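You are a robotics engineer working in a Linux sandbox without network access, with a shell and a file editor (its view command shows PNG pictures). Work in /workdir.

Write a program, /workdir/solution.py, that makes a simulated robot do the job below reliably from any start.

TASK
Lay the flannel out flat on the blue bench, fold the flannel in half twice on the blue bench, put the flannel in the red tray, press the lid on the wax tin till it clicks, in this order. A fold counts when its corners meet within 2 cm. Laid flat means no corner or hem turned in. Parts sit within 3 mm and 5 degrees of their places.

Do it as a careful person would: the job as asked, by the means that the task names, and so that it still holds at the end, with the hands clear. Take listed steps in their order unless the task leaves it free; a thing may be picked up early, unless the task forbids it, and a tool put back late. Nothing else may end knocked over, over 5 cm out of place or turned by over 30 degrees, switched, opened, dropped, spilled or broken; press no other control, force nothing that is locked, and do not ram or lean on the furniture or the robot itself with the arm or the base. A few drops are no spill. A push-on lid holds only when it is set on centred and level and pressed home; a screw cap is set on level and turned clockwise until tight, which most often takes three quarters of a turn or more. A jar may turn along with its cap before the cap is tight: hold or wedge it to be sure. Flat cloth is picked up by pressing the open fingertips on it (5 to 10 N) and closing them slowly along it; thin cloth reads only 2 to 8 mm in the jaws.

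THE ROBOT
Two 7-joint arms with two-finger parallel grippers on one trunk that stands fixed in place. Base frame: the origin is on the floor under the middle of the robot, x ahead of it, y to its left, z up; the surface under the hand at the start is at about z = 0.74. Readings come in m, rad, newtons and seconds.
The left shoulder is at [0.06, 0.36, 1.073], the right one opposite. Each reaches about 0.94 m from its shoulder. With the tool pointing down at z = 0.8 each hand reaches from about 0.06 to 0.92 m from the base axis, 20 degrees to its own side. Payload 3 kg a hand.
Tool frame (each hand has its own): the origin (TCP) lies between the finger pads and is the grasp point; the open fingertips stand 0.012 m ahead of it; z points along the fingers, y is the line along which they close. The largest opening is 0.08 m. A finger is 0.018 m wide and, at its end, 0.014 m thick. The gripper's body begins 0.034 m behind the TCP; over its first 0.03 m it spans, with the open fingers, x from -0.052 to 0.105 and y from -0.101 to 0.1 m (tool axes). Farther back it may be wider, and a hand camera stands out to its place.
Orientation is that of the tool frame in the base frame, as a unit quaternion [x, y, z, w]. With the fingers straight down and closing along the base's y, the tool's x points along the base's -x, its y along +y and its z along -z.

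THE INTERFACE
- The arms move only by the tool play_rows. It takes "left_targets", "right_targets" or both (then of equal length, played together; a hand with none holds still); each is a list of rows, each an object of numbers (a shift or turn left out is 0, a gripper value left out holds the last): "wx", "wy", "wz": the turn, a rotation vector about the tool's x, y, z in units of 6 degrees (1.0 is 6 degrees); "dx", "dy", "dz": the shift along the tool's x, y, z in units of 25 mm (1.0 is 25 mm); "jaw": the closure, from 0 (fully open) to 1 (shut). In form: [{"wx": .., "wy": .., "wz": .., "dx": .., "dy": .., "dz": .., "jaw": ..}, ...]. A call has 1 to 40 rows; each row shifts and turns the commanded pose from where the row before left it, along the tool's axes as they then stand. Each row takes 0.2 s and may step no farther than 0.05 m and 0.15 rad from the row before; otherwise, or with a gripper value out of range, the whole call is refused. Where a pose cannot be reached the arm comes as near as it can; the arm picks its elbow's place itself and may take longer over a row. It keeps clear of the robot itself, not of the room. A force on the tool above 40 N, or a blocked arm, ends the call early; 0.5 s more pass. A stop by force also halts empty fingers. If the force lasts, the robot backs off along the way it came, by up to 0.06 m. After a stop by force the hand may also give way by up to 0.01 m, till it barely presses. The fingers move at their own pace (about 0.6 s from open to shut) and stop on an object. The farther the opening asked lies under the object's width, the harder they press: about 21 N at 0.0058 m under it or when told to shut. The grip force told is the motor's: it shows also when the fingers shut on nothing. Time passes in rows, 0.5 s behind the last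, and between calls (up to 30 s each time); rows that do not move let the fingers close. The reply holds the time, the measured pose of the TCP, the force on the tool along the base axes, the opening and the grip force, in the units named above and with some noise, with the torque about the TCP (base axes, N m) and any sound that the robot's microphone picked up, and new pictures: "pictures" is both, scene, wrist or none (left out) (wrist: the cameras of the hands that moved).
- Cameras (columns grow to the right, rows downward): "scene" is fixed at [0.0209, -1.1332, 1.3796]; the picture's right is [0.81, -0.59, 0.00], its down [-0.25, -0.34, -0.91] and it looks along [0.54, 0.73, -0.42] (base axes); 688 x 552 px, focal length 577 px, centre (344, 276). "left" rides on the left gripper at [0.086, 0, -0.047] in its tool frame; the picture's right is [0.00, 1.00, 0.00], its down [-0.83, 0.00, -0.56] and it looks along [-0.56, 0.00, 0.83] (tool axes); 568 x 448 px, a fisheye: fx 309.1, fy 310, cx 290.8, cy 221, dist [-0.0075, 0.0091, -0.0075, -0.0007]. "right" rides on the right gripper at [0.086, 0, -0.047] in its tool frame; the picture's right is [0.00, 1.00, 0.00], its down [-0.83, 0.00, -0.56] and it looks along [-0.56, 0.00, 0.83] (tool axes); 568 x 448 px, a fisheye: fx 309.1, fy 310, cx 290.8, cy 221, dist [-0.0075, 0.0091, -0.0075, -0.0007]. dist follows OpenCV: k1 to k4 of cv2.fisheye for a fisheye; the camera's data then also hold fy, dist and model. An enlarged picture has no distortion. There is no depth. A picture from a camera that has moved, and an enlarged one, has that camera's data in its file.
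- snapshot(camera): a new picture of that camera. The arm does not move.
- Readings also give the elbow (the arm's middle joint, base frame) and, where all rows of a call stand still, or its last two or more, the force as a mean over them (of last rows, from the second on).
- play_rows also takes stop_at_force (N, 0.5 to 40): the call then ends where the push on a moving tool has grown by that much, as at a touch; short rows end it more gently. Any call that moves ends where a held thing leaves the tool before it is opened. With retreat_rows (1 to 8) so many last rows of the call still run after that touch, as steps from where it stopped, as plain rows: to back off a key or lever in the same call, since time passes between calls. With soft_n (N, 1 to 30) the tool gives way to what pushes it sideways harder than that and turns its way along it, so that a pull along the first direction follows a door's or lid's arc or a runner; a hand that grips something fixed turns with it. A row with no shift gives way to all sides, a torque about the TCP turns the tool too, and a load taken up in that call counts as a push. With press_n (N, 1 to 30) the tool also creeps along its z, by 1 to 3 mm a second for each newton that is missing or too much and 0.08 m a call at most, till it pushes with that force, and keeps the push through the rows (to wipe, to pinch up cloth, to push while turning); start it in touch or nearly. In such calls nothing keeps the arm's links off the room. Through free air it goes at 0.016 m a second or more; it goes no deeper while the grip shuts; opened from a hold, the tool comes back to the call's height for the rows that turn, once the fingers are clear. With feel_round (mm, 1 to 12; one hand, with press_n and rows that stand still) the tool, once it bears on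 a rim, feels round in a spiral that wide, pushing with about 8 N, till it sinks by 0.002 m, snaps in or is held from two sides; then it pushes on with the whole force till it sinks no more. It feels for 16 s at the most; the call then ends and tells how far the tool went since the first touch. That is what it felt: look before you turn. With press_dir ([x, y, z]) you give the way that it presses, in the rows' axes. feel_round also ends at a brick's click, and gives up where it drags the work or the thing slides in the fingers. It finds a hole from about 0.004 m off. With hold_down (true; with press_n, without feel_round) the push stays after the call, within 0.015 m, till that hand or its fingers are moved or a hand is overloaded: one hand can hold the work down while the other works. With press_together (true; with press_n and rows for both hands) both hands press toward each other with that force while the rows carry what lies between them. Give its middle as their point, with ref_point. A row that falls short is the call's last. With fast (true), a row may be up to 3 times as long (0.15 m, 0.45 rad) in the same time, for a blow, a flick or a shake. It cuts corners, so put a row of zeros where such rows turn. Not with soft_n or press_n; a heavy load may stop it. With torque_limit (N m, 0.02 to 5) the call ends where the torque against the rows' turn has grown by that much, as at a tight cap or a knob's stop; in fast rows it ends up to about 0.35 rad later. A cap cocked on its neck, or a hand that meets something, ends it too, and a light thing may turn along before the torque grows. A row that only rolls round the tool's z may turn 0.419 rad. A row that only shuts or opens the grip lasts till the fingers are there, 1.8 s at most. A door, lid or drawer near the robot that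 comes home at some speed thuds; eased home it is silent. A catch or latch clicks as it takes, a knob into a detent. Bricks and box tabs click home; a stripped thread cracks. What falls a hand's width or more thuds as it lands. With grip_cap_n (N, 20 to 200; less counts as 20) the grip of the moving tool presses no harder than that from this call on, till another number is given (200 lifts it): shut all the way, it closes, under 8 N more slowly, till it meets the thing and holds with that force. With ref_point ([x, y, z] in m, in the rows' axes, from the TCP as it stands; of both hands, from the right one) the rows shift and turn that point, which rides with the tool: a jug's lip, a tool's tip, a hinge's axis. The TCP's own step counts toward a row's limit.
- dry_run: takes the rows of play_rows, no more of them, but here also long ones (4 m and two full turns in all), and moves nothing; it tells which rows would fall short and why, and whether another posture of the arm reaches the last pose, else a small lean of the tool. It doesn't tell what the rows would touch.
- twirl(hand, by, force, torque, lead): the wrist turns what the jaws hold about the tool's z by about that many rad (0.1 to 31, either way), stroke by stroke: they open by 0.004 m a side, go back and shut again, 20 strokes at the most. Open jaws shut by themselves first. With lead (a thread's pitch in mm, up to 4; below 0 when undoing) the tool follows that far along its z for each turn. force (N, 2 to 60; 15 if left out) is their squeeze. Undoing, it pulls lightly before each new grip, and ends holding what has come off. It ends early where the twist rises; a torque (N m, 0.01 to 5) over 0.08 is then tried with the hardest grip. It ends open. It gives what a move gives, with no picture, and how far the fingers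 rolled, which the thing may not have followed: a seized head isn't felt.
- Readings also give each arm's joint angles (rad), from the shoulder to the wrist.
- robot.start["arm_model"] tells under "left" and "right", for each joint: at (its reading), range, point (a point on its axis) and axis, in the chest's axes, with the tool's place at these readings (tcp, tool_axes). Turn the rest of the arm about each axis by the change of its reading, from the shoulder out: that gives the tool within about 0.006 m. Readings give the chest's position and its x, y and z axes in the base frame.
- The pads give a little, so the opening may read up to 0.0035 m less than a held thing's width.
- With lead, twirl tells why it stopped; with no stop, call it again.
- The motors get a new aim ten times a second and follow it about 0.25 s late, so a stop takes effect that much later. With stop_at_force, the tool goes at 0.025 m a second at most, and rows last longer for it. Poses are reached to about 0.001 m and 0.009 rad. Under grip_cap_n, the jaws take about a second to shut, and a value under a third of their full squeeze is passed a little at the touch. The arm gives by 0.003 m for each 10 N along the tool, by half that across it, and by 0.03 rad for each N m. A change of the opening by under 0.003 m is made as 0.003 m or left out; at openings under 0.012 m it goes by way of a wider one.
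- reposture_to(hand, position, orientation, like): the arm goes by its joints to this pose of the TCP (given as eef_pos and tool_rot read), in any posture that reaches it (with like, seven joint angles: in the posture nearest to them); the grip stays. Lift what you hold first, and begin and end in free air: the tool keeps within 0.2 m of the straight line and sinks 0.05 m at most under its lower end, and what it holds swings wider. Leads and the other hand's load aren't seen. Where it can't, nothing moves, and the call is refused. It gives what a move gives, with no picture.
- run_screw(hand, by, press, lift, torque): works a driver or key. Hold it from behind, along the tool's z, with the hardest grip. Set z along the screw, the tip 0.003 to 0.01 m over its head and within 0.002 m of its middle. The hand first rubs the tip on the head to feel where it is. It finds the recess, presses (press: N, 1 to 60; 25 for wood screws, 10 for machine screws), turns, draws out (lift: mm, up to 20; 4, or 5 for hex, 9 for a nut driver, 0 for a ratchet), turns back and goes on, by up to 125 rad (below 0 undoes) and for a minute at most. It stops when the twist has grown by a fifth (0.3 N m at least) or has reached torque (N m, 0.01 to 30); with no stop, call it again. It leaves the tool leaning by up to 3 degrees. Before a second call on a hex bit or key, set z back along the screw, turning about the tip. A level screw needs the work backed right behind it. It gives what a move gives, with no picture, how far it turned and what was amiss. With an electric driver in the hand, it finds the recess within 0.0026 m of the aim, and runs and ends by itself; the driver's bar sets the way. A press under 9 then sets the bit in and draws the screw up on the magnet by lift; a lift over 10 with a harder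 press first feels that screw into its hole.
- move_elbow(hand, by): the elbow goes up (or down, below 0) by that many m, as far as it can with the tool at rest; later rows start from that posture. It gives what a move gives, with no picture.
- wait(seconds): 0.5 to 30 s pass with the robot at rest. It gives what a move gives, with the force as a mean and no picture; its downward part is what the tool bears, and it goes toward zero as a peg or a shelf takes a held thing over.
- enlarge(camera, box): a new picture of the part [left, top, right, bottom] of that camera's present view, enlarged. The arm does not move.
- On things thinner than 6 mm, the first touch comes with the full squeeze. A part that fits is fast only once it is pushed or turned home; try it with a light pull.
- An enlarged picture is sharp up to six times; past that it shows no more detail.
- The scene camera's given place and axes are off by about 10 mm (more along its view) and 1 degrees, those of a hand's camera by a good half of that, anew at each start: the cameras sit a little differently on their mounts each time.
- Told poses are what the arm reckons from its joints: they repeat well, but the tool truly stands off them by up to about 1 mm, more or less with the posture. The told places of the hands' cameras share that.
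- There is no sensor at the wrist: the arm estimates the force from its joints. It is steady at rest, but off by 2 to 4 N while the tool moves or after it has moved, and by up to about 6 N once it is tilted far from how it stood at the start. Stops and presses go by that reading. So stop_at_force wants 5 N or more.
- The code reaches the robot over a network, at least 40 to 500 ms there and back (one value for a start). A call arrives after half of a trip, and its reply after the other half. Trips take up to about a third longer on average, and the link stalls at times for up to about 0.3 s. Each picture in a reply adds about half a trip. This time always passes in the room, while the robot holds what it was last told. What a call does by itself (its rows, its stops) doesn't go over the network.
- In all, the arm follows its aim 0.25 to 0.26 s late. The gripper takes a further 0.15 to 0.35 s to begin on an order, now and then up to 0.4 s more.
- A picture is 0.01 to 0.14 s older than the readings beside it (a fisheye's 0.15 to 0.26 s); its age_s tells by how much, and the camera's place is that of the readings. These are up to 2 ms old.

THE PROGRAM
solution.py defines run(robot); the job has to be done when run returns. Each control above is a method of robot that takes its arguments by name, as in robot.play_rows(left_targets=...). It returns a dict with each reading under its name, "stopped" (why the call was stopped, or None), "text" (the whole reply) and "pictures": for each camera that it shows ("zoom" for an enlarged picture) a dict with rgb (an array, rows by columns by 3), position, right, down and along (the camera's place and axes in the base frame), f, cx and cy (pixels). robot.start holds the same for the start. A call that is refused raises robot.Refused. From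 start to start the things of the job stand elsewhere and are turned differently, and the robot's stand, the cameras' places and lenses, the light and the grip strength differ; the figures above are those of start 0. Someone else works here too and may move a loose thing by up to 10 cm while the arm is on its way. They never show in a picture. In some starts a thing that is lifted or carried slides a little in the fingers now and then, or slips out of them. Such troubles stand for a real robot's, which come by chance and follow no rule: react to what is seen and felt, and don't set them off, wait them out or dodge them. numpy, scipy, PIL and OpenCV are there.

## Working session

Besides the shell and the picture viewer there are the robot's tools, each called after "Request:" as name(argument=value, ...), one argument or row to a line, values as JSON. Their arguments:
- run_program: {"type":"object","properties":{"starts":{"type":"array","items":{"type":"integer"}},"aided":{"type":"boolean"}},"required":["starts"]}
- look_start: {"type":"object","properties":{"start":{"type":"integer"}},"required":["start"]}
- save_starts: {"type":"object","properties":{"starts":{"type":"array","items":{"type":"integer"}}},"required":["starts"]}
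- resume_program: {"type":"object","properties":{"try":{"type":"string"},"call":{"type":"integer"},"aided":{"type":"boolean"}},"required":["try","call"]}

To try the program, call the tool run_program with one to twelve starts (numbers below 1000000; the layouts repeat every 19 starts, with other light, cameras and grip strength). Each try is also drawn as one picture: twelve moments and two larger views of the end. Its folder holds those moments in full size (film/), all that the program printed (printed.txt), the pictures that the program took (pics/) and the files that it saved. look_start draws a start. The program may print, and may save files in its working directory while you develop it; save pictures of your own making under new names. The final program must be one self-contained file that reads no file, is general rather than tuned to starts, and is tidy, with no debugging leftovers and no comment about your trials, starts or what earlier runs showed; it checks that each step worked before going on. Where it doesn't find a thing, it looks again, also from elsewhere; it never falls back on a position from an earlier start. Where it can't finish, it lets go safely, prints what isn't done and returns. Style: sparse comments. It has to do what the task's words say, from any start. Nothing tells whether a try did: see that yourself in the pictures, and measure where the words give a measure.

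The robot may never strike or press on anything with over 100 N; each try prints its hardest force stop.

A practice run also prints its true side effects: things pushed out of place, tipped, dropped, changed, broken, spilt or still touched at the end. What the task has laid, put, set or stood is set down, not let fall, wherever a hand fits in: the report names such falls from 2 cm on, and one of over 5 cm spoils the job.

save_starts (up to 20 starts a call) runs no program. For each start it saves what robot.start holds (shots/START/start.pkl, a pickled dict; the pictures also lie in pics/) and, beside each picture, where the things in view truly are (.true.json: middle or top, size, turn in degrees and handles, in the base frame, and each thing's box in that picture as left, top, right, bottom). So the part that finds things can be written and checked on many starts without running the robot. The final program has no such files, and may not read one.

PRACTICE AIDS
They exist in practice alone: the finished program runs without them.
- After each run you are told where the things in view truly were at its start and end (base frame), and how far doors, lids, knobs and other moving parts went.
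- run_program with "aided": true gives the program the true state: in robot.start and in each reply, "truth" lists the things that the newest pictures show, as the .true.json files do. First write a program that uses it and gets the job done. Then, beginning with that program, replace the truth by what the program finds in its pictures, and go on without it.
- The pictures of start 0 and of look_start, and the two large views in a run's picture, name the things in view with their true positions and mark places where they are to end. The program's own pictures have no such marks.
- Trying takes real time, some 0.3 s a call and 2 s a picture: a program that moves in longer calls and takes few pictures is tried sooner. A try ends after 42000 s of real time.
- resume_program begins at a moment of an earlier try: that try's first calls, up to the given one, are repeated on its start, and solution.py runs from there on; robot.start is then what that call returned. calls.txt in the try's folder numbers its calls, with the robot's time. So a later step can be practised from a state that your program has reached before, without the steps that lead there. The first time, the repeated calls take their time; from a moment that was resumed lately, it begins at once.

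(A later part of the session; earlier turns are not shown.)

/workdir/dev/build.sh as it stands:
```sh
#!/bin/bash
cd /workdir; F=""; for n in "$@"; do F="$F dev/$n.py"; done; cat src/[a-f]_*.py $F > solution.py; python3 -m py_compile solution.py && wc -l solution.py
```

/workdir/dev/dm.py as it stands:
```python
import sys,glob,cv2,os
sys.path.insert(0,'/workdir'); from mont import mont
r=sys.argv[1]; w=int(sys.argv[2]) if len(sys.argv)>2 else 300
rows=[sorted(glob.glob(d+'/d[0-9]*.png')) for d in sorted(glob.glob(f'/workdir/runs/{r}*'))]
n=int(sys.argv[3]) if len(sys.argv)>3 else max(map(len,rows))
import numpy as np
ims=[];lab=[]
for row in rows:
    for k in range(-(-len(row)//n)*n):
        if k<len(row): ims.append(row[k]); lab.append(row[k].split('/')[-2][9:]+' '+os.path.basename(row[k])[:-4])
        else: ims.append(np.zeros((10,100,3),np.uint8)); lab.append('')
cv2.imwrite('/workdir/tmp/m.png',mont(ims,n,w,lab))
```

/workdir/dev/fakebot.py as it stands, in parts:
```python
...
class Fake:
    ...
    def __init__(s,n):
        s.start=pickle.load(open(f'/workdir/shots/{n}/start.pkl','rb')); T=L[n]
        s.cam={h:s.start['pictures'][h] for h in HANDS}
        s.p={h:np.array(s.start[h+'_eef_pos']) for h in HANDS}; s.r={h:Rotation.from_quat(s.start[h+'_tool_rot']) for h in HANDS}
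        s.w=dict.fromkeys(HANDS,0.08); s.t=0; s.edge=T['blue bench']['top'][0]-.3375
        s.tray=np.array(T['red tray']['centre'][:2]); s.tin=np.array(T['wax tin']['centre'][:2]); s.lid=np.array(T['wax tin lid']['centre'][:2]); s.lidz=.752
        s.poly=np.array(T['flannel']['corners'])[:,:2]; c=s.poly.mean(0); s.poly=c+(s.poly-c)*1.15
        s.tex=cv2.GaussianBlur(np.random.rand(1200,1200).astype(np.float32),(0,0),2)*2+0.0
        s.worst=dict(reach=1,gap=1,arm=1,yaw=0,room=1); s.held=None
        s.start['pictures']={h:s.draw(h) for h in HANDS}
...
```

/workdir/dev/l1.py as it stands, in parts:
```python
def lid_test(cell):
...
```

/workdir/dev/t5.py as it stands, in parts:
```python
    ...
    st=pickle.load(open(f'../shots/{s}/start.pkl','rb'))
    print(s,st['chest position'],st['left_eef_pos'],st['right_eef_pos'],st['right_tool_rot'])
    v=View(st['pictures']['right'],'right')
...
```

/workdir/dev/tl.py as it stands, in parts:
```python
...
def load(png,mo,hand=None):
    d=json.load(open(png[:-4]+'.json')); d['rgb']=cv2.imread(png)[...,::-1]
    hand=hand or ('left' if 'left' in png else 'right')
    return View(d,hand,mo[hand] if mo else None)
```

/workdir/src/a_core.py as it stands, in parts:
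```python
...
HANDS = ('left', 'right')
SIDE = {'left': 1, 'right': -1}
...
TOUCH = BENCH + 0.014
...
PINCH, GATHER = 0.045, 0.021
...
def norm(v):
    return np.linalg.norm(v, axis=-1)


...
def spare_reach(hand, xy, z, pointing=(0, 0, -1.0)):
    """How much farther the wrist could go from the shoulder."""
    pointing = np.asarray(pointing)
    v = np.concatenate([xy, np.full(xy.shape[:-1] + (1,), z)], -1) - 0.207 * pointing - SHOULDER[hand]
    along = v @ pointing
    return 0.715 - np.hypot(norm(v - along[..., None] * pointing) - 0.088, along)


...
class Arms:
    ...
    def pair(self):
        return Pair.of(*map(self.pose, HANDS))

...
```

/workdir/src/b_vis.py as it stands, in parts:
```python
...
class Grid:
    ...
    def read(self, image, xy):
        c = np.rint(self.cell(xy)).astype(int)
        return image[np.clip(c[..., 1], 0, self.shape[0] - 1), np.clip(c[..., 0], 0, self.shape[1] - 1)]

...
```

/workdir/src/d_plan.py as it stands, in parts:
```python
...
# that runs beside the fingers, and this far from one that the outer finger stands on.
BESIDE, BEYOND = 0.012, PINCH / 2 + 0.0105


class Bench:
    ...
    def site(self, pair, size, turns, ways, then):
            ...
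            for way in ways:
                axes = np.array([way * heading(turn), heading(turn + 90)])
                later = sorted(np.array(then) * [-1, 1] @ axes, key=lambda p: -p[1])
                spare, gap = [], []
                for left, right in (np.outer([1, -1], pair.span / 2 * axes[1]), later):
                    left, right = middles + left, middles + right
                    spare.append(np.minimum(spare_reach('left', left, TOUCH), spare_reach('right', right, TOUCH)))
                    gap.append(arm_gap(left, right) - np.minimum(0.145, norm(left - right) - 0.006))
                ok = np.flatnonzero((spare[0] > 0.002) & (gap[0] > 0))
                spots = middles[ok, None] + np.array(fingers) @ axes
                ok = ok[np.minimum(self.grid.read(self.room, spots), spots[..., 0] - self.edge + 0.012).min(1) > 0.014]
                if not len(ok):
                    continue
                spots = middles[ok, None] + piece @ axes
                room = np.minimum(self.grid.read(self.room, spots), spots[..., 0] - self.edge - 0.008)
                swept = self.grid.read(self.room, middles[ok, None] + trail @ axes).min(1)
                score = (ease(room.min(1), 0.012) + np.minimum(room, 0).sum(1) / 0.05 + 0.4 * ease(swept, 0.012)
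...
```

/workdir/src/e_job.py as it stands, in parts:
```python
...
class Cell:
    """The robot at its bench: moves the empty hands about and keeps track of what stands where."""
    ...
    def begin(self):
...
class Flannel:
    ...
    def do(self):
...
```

```bash
cd /workdir; python3 - <<'E'
p='/workdir/src/d_plan.py'; s=open(p).read()
s=s.replace('''                ok = np.flatnonzero((spare[0] > 0.002)''','''                start = middles - (length + 0.06) * axes[0]
                spare[1] = np.minimum.reduce([spare[1]] + [spare_reach(h, start + SIDE[h] * pair.span / 2 * axes[1], TOUCH + length, LEANING) for h in HANDS])
                ok = np.flatnonzero((spare[0] > 0.002)''')
s=s.replace("BESIDE, BEYOND = 0.012, PINCH / 2 + 0.0105\n","BESIDE, BEYOND = 0.012, PINCH / 2 + 0.0105\nLEANING = (0.42, 0, -0.91)\n")
open(p,'w').write(s)
import pickle
keys=[tuple(pickle.load(open(f'/workdir/shots/{n}/start.pkl','rb'))['left_eef_pos'][:2]) for n in range(20)]
open('/workdir/dev/which.py','w').write('''

KEYS = %r
def which(robot):
    d = norm(np.array(KEYS) - robot.start['left_eef_pos'][:2])
    return int(d.argmin()) if d.min() < 0.002 else -1
''' % keys)
print(keys)
E
cat > dev/m2.py <<'E'
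MOST = 7


def run(robot):
    cell = Cell(robot)
    try:
        cell.begin()
        if which(robot) in (8, 9, 10, 13):
            return lid_test(cell)
        Flannel(cell).do()
    except GiveUp as e:
        print('gave up', e)
E
dev/build.sh l1 m1; python3 dev/fakebot.py 3 13 14; dev/build.sh l1 which m2
```

```text
[(0.5847, 0.115), (0.5722, 0.1718), (0.5816, 0.1137), (0.4813, 0.0634), (0.6199, 0.1471), (0.6268, 0.1057), (0.6459, 0.1606), (0.4825, 0.0512), (0.5894, 0.1276), (0.5793, 0.1137), (0.4796, 0.0727), (0.6338, 0.1458), (0.6662, 0.1665), (0.4823, 0.0551), (0.4063, 0.0585), (0.6693, 0.185), (0.4093, 0.0336), (0.5542, 0.1802), (0.638, 0.2705), (0.5147, 0.1275)]
1189 solution.py
3 t 212 cpu 12 {'reach': 0.002, 'gap': 0.018, 'arm': 0.108, 'yaw': -121.752, 'room': 1, 'reach@': 74, 'gap@': 79, 'arm@': 108, 'yaw@': 83} ['-1', '-1', '-1', '0', '1', '2', '3']
13 t 211 cpu 12 {'reach': -0.013, 'gap': 0.018, 'arm': 0.108, 'yaw': -126.576, 'room': 1, 'reach@': 73, 'gap@': 78, 'arm@': 107, 'yaw@': 83} ['-1', '-1', '-1', '0', '1', '2', '3']
14 t 208 cpu 13 {'reach': 0.003, 'gap': 0.018, 'arm': 0.135, 'yaw': -106.4, 'room': 1, 'reach@': 86, 'gap@': 72, 'arm@': 139, 'yaw@': 180} ['-1', '-1', '-1', '0', '1', '2', '3']
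1196 solution.py
```

Request:
run_program(
  starts=[0,1,2,3,4,8,9,10,13,6],
  aided=true,
)

```text
start 0: the program ran to its end; ended at 195 s after 81 calls; force stops 0; side effects: none; picture: runs/010_start0/film.png
truly, at the start (base frame, m): flannel middle [0.463, -0.04, 0.761], its own corners [[0.476, -0.032, 0.741], [0.558, -0.106, 0.741], [0.484, -0.158, 0.741], [0.381, 0.051, 0.742]], 31% lying open; blue bench top [0.597, -0.15, 0.74], turned -90.0 degrees; red tray top [0.45, 0.28, 0.744], turned -90.0 degrees; wax tin middle [0.358, -0.33, 0.753], turned -133.0 degrees; wax tin lid middle [0.617, -0.331, 0.746], turned -179.0 degrees; red tray middle [0.45, 0.28, 0.755], turned -90.0 degrees
truly, at the end (base frame, m): flannel middle [0.474, -0.054, 0.747], its own corners [[0.359, -0.203, 0.741], [0.574, -0.198, 0.749], [0.61, 0.042, 0.796], [0.373, 0.069, 0.747]], 69% lying open; blue bench top [0.597, -0.15, 0.74], turned -90.0 degrees; red tray top [0.45, 0.28, 0.744], turned -90.0 degrees; wax tin middle [0.358, -0.33, 0.753], turned -133.0 degrees; wax tin lid middle [0.617, -0.331, 0.746], turned -179.0 degrees; red tray middle [0.45, 0.28, 0.755], turned -90.0 degrees
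gave up the flannel would not come right

start 1: the program ran to its end; ended at 207 s after 85 calls; force stops 0; side effects: none; picture: runs/010_start1/film.png
truly, at the start (base frame, m): flannel middle [0.579, -0.124, 0.76], its own corners [[0.592, -0.132, 0.741], [0.626, -0.227, 0.741], [0.56, -0.239, 0.741], [0.504, 0.028, 0.741]], 33% lying open; blue bench top [0.698, -0.2, 0.74], turned -90.0 degrees; red tray top [0.55, 0.23, 0.744], turned -90.0 degrees; wax tin middle [0.432, -0.412, 0.753], turned 103.0 degrees; wax tin lid middle [0.542, -0.353, 0.746], turned -97.0 degrees; red tray middle [0.55, 0.23, 0.755], turned -90.0 degrees
truly, at the end (base frame, m): flannel middle [0.606, -0.097, 0.743], its own corners [[0.725, -0.256, 0.741], [0.704, 0.03, 0.741], [0.438, 0.068, 0.741], [0.454, -0.265, 0.741]], 87% lying open; blue bench top [0.698, -0.2, 0.74], turned -90.0 degrees; red tray top [0.55, 0.23, 0.744], turned -90.0 degrees; wax tin middle [0.432, -0.412, 0.753], turned 103.0 degrees; wax tin lid middle [0.542, -0.353, 0.746], turned -97.0 degrees; red tray middle [0.55, 0.23, 0.755], turned -90.0 degrees
gave up the flannel would not come right

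start 2: the program ran to its end; ended at 172 s after 66 calls; force stops 0; side effects: none; picture: runs/010_start2/film.png
truly, at the start (base frame, m): flannel middle [0.48, -0.119, 0.761], its own corners [[0.504, -0.107, 0.741], [0.604, -0.145, 0.741], [0.503, -0.225, 0.741], [0.367, -0.09, 0.741]], 30% lying open; blue bench top [0.648, -0.2, 0.74], turned -90.0 degrees; red tray top [0.5, 0.23, 0.744], turned -90.0 degrees; wax tin middle [0.388, -0.311, 0.753], turned 172.0 degrees; wax tin lid middle [0.512, -0.31, 0.746], turned -14.0 degrees; red tray middle [0.5, 0.23, 0.755], turned -90.0 degrees
truly, at the end (base frame, m): flannel middle [0.506, -0.082, 0.748], its own corners [[0.38, -0.034, 0.747], [0.456, 0.099, 0.741], [0.368, -0.143, 0.742], [0.55, -0.227, 0.744]], 45% lying open; blue bench top [0.648, -0.2, 0.74], turned -90.0 degrees; red tray top [0.5, 0.23, 0.744], turned -90.0 degrees; wax tin middle [0.388, -0.311, 0.753], turned 172.0 degrees; wax tin lid middle [0.512, -0.31, 0.746], turned -14.0 degrees; red tray middle [0.5, 0.23, 0.755], turned -90.0 degrees
gave up the flannel would not come right

start 3: the program ran to its end; ended at 235 s after 82 calls; force stops 0; side effects: none; picture: runs/010_start3/film.png
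truly, at the start (base frame, m): flannel middle [0.6, -0.114, 0.759], its own corners [[0.605, -0.126, 0.743], [0.656, -0.209, 0.741], [0.565, -0.215, 0.741], [0.559, -0.031, 0.741]], 27% lying open; blue bench top [0.748, -0.25, 0.74], turned -90.0 degrees; red tray top [0.6, 0.18, 0.744], turned -90.0 degrees; wax tin middle [0.599, -0.466, 0.753], turned -139.0 degrees; wax tin lid middle [0.77, -0.459, 0.746], turned 63.0 degrees; red tray middle [0.6, 0.18, 0.755], turned -90.0 degrees
truly, at the end (base frame, m): flannel middle [0.53, -0.108, 0.761], its own corners [[0.378, -0.082, 0.718], [0.483, -0.119, 0.741], [0.697, -0.115, 0.741], [0.53, -0.141, 0.741]], 25% lying open; blue bench top [0.748, -0.25, 0.74], turned -90.0 degrees; red tray top [0.6, 0.18, 0.744], turned -90.0 degrees; wax tin middle [0.599, -0.466, 0.753], turned -139.0 degrees; wax tin lid middle [0.77, -0.459, 0.746], turned 63.0 degrees; red tray middle [0.6, 0.18, 0.755], turned -90.0 degrees
gave up the flannel would not come right

start 4: the program ran to its end; ended at 217 s after 85 calls; force stops 1, the hardest at 40 N; side effects: none; picture: runs/010_start4/film.png
truly, at the start (base frame, m): flannel middle [0.476, -0.074, 0.761], its own corners [[0.494, -0.081, 0.741], [0.528, -0.174, 0.741], [0.436, -0.155, 0.741], [0.43, 0.077, 0.741]], 29% lying open; blue bench top [0.598, -0.2, 0.74], turned -90.0 degrees; red tray top [0.45, 0.23, 0.744], turned -90.0 degrees; wax tin middle [0.423, -0.297, 0.753], turned 60.0 degrees; wax tin lid middle [0.408, -0.439, 0.746], turned 87.0 degrees; red tray middle [0.45, 0.23, 0.755], turned -90.0 degrees
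truly, at the end (base frame, m): flannel middle [0.548, -0.081, 0.747], its own corners [[0.588, 0.063, 0.753], [0.609, -0.233, 0.743], [0.434, -0.244, 0.751], [0.46, 0.066, 0.741]], 58% lying open; blue bench top [0.598, -0.2, 0.74], turned -90.0 degrees; red tray top [0.45, 0.23, 0.744], turned -90.0 degrees; wax tin middle [0.423, -0.297, 0.753], turned 60.0 degrees; wax tin lid middle [0.408, -0.439, 0.746], turned 87.0 degrees; red tray middle [0.45, 0.23, 0.755], turned -90.0 degrees
gave up the flannel would not come right

start 8: the program ran to its end; ended at 69 s after 23 calls; force stops 1, the hardest at 42 N; side effects: none; picture: runs/010_start8/film.png
truly, at the start (base frame, m): flannel middle [0.601, -0.099, 0.759], its own corners [[0.611, -0.103, 0.741], [0.675, -0.198, 0.741], [0.549, -0.193, 0.741], [0.548, -0.012, 0.742]], 30% lying open; blue bench top [0.698, -0.2, 0.74], turned -90.0 degrees; red tray top [0.55, 0.23, 0.744], turned -90.0 degrees; wax tin middle [0.444, -0.372, 0.753], turned 120.0 degrees; wax tin lid middle [0.584, -0.392, 0.746], turned 40.0 degrees; red tray middle [0.55, 0.23, 0.755], turned -90.0 degrees
truly, at the end (base frame, m): flannel middle [0.601, -0.099, 0.759], its own corners [[0.611, -0.103, 0.741], [0.675, -0.198, 0.741], [0.549, -0.193, 0.741], [0.548, -0.012, 0.742]], 30% lying open; blue bench top [0.698, -0.2, 0.74], turned -90.0 degrees; red tray top [0.55, 0.23, 0.744], turned -90.0 degrees; wax tin middle [0.445, -0.374, 0.753], turned 123.0 degrees; wax tin lid middle [0.445, -0.374, 0.764], turned -140.0 degrees; red tray middle [0.55, 0.23, 0.755], turned -90.0 degrees

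start 9: the program ran to its end; ended at 74 s after 23 calls; force stops 1, the hardest at 40 N; side effects: none; picture: runs/010_start9/film.png
truly, at the start (base frame, m): flannel middle [0.549, -0.141, 0.76], its own corners [[0.562, -0.15, 0.741], [0.617, -0.228, 0.741], [0.508, -0.247, 0.741], [0.524, -0.048, 0.741]], 26% lying open; blue bench top [0.698, -0.2, 0.74], turned -90.0 degrees; red tray top [0.55, 0.23, 0.744], turned -90.0 degrees; wax tin middle [0.66, -0.537, 0.753], turned -9.0 degrees; wax tin lid middle [0.49, -0.338, 0.746], turned 177.0 degrees; red tray middle [0.55, 0.23, 0.755], turned -90.0 degrees
truly, at the end (base frame, m): flannel middle [0.549, -0.141, 0.76], its own corners [[0.562, -0.15, 0.741], [0.617, -0.228, 0.741], [0.508, -0.247, 0.741], [0.524, -0.048, 0.741]], 26% lying open; blue bench top [0.698, -0.2, 0.74], turned -90.0 degrees; red tray top [0.55, 0.23, 0.744], turned -90.0 degrees; wax tin middle [0.639, -0.564, 0.753], turned 4.0 degrees; wax tin lid middle [0.615, -0.533, 0.76], turned -31.0 degrees; red tray middle [0.55, 0.23, 0.755], turned -90.0 degrees

start 10: the program ran to its end; ended at 61 s after 23 calls; force stops 1, the hardest at 42 N; side effects: none; picture: runs/010_start10/film.png
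truly, at the start (base frame, m): flannel middle [0.509, -0.075, 0.758], its own corners [[0.52, -0.079, 0.741], [0.603, -0.141, 0.741], [0.531, -0.194, 0.741], [0.388, 0.031, 0.741]], 32% lying open; blue bench top [0.698, -0.2, 0.74], turned -90.0 degrees; red tray top [0.55, 0.23, 0.744], turned -90.0 degrees; wax tin middle [0.478, -0.474, 0.753], turned 95.0 degrees; wax tin lid middle [0.632, -0.371, 0.746], turned -74.0 degrees; red tray middle [0.55, 0.23, 0.755], turned -90.0 degrees
truly, at the end (base frame, m): flannel middle [0.509, -0.075, 0.758], its own corners [[0.52, -0.079, 0.741], [0.603, -0.141, 0.741], [0.531, -0.194, 0.741], [0.388, 0.031, 0.741]], 32% lying open; blue bench top [0.698, -0.2, 0.74], turned -90.0 degrees; red tray top [0.55, 0.23, 0.744], turned -90.0 degrees; wax tin middle [0.481, -0.473, 0.753], turned 95.0 degrees; wax tin lid middle [0.481, -0.473, 0.764], turned 100.0 degrees; red tray middle [0.55, 0.23, 0.755], turned -90.0 degrees

start 13: the program ran to its end; ended at 71 s after 23 calls; force stops 1, the hardest at 42 N; side effects: none; picture: runs/010_start13/film.png
truly, at the start (base frame, m): flannel middle [0.578, -0.204, 0.761], its own corners [[0.602, -0.215, 0.741], [0.683, -0.254, 0.741], [0.61, -0.3, 0.741], [0.438, -0.132, 0.741]], 33% lying open; blue bench top [0.748, -0.3, 0.74], turned -90.0 degrees; red tray top [0.6, 0.13, 0.744], turned -90.0 degrees; wax tin middle [0.632, -0.435, 0.753], turned 69.0 degrees; wax tin lid middle [0.747, -0.594, 0.746], turned -99.0 degrees; red tray middle [0.6, 0.13, 0.755], turned -90.0 degrees
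truly, at the end (base frame, m): flannel middle [0.578, -0.204, 0.761], its own corners [[0.602, -0.215, 0.741], [0.683, -0.254, 0.741], [0.61, -0.3, 0.741], [0.438, -0.132, 0.741]], 33% lying open; blue bench top [0.748, -0.3, 0.74], turned -90.0 degrees; red tray top [0.6, 0.13, 0.744], turned -90.0 degrees; wax tin middle [0.637, -0.435, 0.753], turned 68.0 degrees; wax tin lid middle [0.637, -0.435, 0.764], turned 81.0 degrees; red tray middle [0.6, 0.13, 0.755], turned -90.0 degrees

start 6: the program ran to its end; ended at 280 s after 98 calls; force stops 0; side effects: none; picture: runs/010_start6/film.png
truly, at the start (base frame, m): flannel middle [0.628, -0.106, 0.76], its own corners [[0.645, -0.104, 0.741], [0.734, -0.163, 0.741], [0.63, -0.21, 0.741], [0.507, -0.005, 0.741]], 31% lying open; blue bench top [0.698, -0.2, 0.74], turned -90.0 degrees; red tray top [0.55, 0.23, 0.744], turned -90.0 degrees; wax tin middle [0.466, -0.47, 0.753], turned -142.0 degrees; wax tin lid middle [0.48, -0.277, 0.746], turned -146.0 degrees; red tray middle [0.55, 0.23, 0.755], turned -90.0 degrees
truly, at the end (base frame, m): flannel middle [0.553, -0.079, 0.742], its own corners [[0.719, 0.089, 0.741], [0.718, -0.244, 0.743], [0.421, -0.238, 0.741], [0.443, 0.035, 0.741]], 96% lying open; blue bench top [0.698, -0.2, 0.74], turned -90.0 degrees; red tray top [0.55, 0.23, 0.744], turned -90.0 degrees; wax tin middle [0.466, -0.47, 0.753], turned -142.0 degrees; wax tin lid middle [0.48, -0.277, 0.746], turned -146.0 degrees; red tray middle [0.55, 0.23, 0.755], turned -90.0 degrees
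gave up the flannel would not come right
```

```bash
cd /workdir; python3 dev/dm.py 010 250 8; for s in 0 1 2 3 4 6; do echo "== $s"; grep -E "^(STAGE|MISHAP|HOLD|TAUT)" runs/010_start$s/log.txt | sed -E "s/\(array.*'turn'/ turn/; s/array//g" | cut -c1-120; done
```

```text
== 0
STAGE -1 call 3 area 0.29
HOLD rim_holds 0.0935900759177988  turn: 19.2306723756613, 'span': 0.1821647605877712, 'yaws': ([-109.2307,   70.7693])}
TAUT 0.23300173819094142 0.30000000000000004 was 0.16833113002240283
STAGE -1 call 15 area 0.76
HOLD hem_holds 0.306  turn: -7.323957109418927, 'span': 0.25337639223255154, 'yaws': ([-82.6736,   9.6663])}
MISHAP a pinch has missed
STAGE -1 call 24 area 0.73
HOLD rim_holds 0.16375254790617588  turn: 86.63353933657015, 'span': 0.23841140912296965, 'yaws': ([-86.6335,  93.3665])
MISHAP a pinch has missed
STAGE -1 call 32 area 0.75
HOLD rim_holds 0.12462192910890715  turn: 36.538711857428666, 'span': 0.3460057802985378, 'yaws': ([-66.5387,  83.4613])
MISHAP a pinch has missed
STAGE -1 call 41 area 0.76
HOLD rim_holds 0.11992861988042938  turn: 23.776343497233768, 'span': 0.312525198984018, 'yaws': ([-113.7763,  156.2237]
TAUT 0.3292007442275914 1.55 was 0.2848410313452912
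STAGE -1 call 53 area 0.56
HOLD hem_holds 0.311  turn: -36.61041692202315, 'span': 0.2625127225996655, 'yaws': ([-86.0035,   8.2951])}
TAUT 0.2467000202675306 3.95 was 0.24026880150928964
STAGE -1 call 67 area 0.82
HOLD hem_holds 0.301  turn: -82.3869533306043, 'span': 0.25166611213697343, 'yaws': ([-7.4419, 80.5236])}
TAUT 0.24320248765175081 4.0 was 0.22738551716156352
== 1
STAGE -1 call 3 area 0.33
HOLD rim_holds 0.15951584869692237  turn: 32.82854179141253, 'span': 0.22135040094836064, 'yaws': ([-62.8285,  87.1715])
TAUT 0.366803939455399 5.2 was 0.21072435629408634
STAGE -1 call 15 area 0.40
HOLD hem_holds 0.254  turn: -46.745079645014016, 'span': 0.20050490232099216, 'yaws': ([-17.159 ,  80.6106])}
TAUT 0.18810042530520762 4.05 was 0.18077981082618075
STAGE -1 call 29 area 0.38
MISHAP a pinch has missed
STAGE -1 call 36 area 0.39
STAGE -1 call 46 area 0.23
HOLD rim_holds 0.13279310489624624  turn: -61.326853510565, 'span': 0.14589036979869507, 'yaws': ([-88.6731,  91.3269])}
TAUT 0.25020161869979984 3.3 was 0.1449178223093061
STAGE -1 call 57 area 0.57
HOLD hem_holds 1.1762926259740534  turn: 20.58810058168993, 'span': 0.2577244457497336, 'yaws': ([-94.2905,  15.4526])}
TAUT 0.2800021607059488 2.85 was 0.23591248768965278
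STAGE -1 call 71 area 0.97
HOLD hem_holds 0.33099999999999996  turn: -0.3040846291941932, 'span': 0.27259875457893634, 'yaws': ([18.5706, 90.9219])
TAUT 0.2865006282715624 4.5 was 0.2523542936324812
== 2
STAGE -1 call 3 area 0.26
HOLD rim_holds 0.09164335015122288  turn: -79.2157021324374, 'span': 0.1710204666114556, 'yaws': ([-70.7843,  79.2157])}
TAUT 0.2128158828659177 2.95 was 0.1690537876082465
STAGE -1 call 14 area 0.21
MISHAP the flannel has moved
STAGE -1 call 16 area 0.20
STAGE -1 call 26 area 0.23
HOLD rim_holds 0.15430862131845596  turn: 66.1495260919231, 'span': 0.2077402223932573, 'yaws': ([-96.1495, 143.8505])}
MISHAP a pinch has missed
STAGE -1 call 36 area 0.23
HOLD rim_holds 0.14585782352135762  turn: 58.51253063578602, 'span': 0.1876272901259302, 'yaws': ([-88.5125,   1.4875])}
MISHAP a pinch has missed
STAGE -1 call 45 area 0.23
HOLD rim_holds 0.15642203301611685  turn: 52.88313931672971, 'span': 0.18560172412992287, 'yaws': ([-82.8831, 127.1169])
MISHAP a pinch has missed
STAGE -1 call 54 area 0.22
HOLD rim_holds 0.0878438905752469  turn: 34.07719528013075, 'span': 0.16419500601419035, 'yaws': ([-124.0772,   55.9228]
TAUT 0.2766046275824033 2.75 was 0.15019500601419036
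== 3
STAGE -1 call 3 area 0.25
HOLD rim_holds 0.14026047371071573  turn: 42.990446186978886, 'span': 0.16131955864060632, 'yaws': ([-72.9904, 107.0096]
MISHAP the flannel has moved
STAGE -1 call 5 area 0.25
HOLD rim_holds 0.14022485418269554  turn: 41.987212495816664, 'span': 0.1614434885648846, 'yaws': ([-71.9872, 108.0128])
TAUT 0.3525822599054013 7.5 was 0.14845586017731496
STAGE -1 call 18 area 0.48
HOLD hem_holds 0.27799999999999997  turn: -29.349811917681848, 'span': 0.22046288067826333, 'yaws': ([-18.0263,  88.6003
TAUT 0.2105114961231334 3.55 was 0.19998069435616206
STAGE -1 call 32 area 0.71
HOLD hem_holds 0.32  turn: 16.650897708296498, 'span': 0.2577386523392006, 'yaws': ([16.8609, 93.889 ])}
TAUT 0.26360918041676773 4.0 was 0.2362171115288733
STAGE -1 call 46 area 0.98
HOLD rim_holds 0.12857721997076374  turn: 7.174324236482278, 'span': 0.2882568299277573, 'yaws': ([-67.1743,  52.8257])}
TAUT 0.28300346287634004 4.5 was 0.2674212438238471
STAGE -1 call 58 area 0.83
HOLD hem_holds 1.2551881462144194  turn: 9.997024925468793, 'span': 0.26398177975563064, 'yaws': ([-1.4953,  1.9842])}
TAUT 0.22482001690241019 5.75 was 0.22505778923876846
STAGE -1 call 72 area 0.58
== 4
STAGE -1 call 3 area 0.27
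HOLD rim_holds 0.1498792182056284  turn: 30.018367427609064, 'span': 0.20788458336298055, 'yaws': ([-60.0184, 149.9816])
TAUT 0.32660300059858605 4.6 was 0.19385126236618974
STAGE -1 call 15 area 0.47
HOLD rim_holds 0.1639658478664246  turn: -41.83963837395433, 'span': 0.23086792761230387, 'yaws': ([-138.1604,  101.8396
TAUT 0.27070312151875897 1.9 was 0.21091398163339362
STAGE -1 call 27 area 0.79
HOLD hem_holds 1.0820984757203986  turn: -14.03670929201138, 'span': 0.259864273292206, 'yaws': ([-74.0172,  10.2207])}
TAUT 0.2637054796548604 3.35 was 0.23341518492426971
STAGE -1 call 41 area 0.95
HOLD hem_holds 1.2382431745501716  turn: 15.393901221103704, 'span': 0.2630712085551265, 'yaws': ([-0.9286, -3.2377])}
TAUT 0.22381286826275204 2.45 was 0.22356332686488944
STAGE 0 call 55 area 0.97
MISHAP a pinch has missed
STAGE -1 call 63 area 0.93
HOLD hem_holds 1.2570501409693629  turn: -4.240894901984376, 'span': 0.2626964877933811, 'yaws': ([-2.0323,  4.2833])}
MISHAP a pinch has missed
STAGE -1 call 72 area 0.94
HOLD hem_holds 1.1833110872314827  turn: 2.5275263383193476, 'span': 0.27261566083529104, 'yaws': ([-10.9411,  87.44  ])
TAUT 0.27400007299269097 2.6500000000000004 was 0.2510593832985737
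MISHAP stopped in row 12 (right hand): the force on the tool passed its limit at 40 N (the readings are from after the s
== 6
STAGE -1 call 3 area 0.29
HOLD rim_holds 0.15471213693389324  turn: 64.378004055393, 'span': 0.21737525158122295, 'yaws': ([-64.378, 115.622])}
TAUT 0.35010515563184724 4.9 was 0.19921311043920423
STAGE -1 call 16 area 0.41
HOLD hem_holds 0.23399999999999999  turn: -43.28895931799582, 'span': 0.20776588683455463, 'yaws': ([-21.4786,  88.6197]
TAUT 0.2086215712720044 3.5999999999999996 was 0.18771836756240015
STAGE -1 call 30 area 0.73
HOLD rim_holds 0.13736127608287665  turn: -42.78795799795165, 'span': 0.3297574866473846, 'yaws': ([-47.212, 102.788])}
TAUT 0.4056 3.15 was 0.310844243576512
STAGE -1 call 42 area 0.46
HOLD hem_holds 0.259  turn: 36.57741952790033, 'span': 0.2292635277191826, 'yaws': ([-81.5929,   9.2596])}
TAUT 0.22720008802815198 3.2 was 0.20546686169313494
STAGE -1 call 56 area 0.75
HOLD hem_holds 0.302  turn: -11.924080552803446, 'span': 0.24579730594886892, 'yaws': ([-90.4553,  -8.9469])}
TAUT 0.23700033755250222 4.65 was 0.2248859327482105
STAGE -1 call 70 area 0.82
HOLD hem_holds 0.268  turn: 2.704779663677158, 'span': 0.21106381688810844, 'yaws': ([-9.1334, 92.1379])}
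TAUT 0.21320037523419136 4.55 was 0.18954665029444911
STAGE -1 call 84 area 0.84
HOLD hem_holds 1.258064864568936  turn: -11.634486234701853, 'span': 0.25523256895933305, 'yaws': ([4.0508, 3.9057])}
TAUT 0.24080008305646405 4.05 was 0.22269378106402926
```

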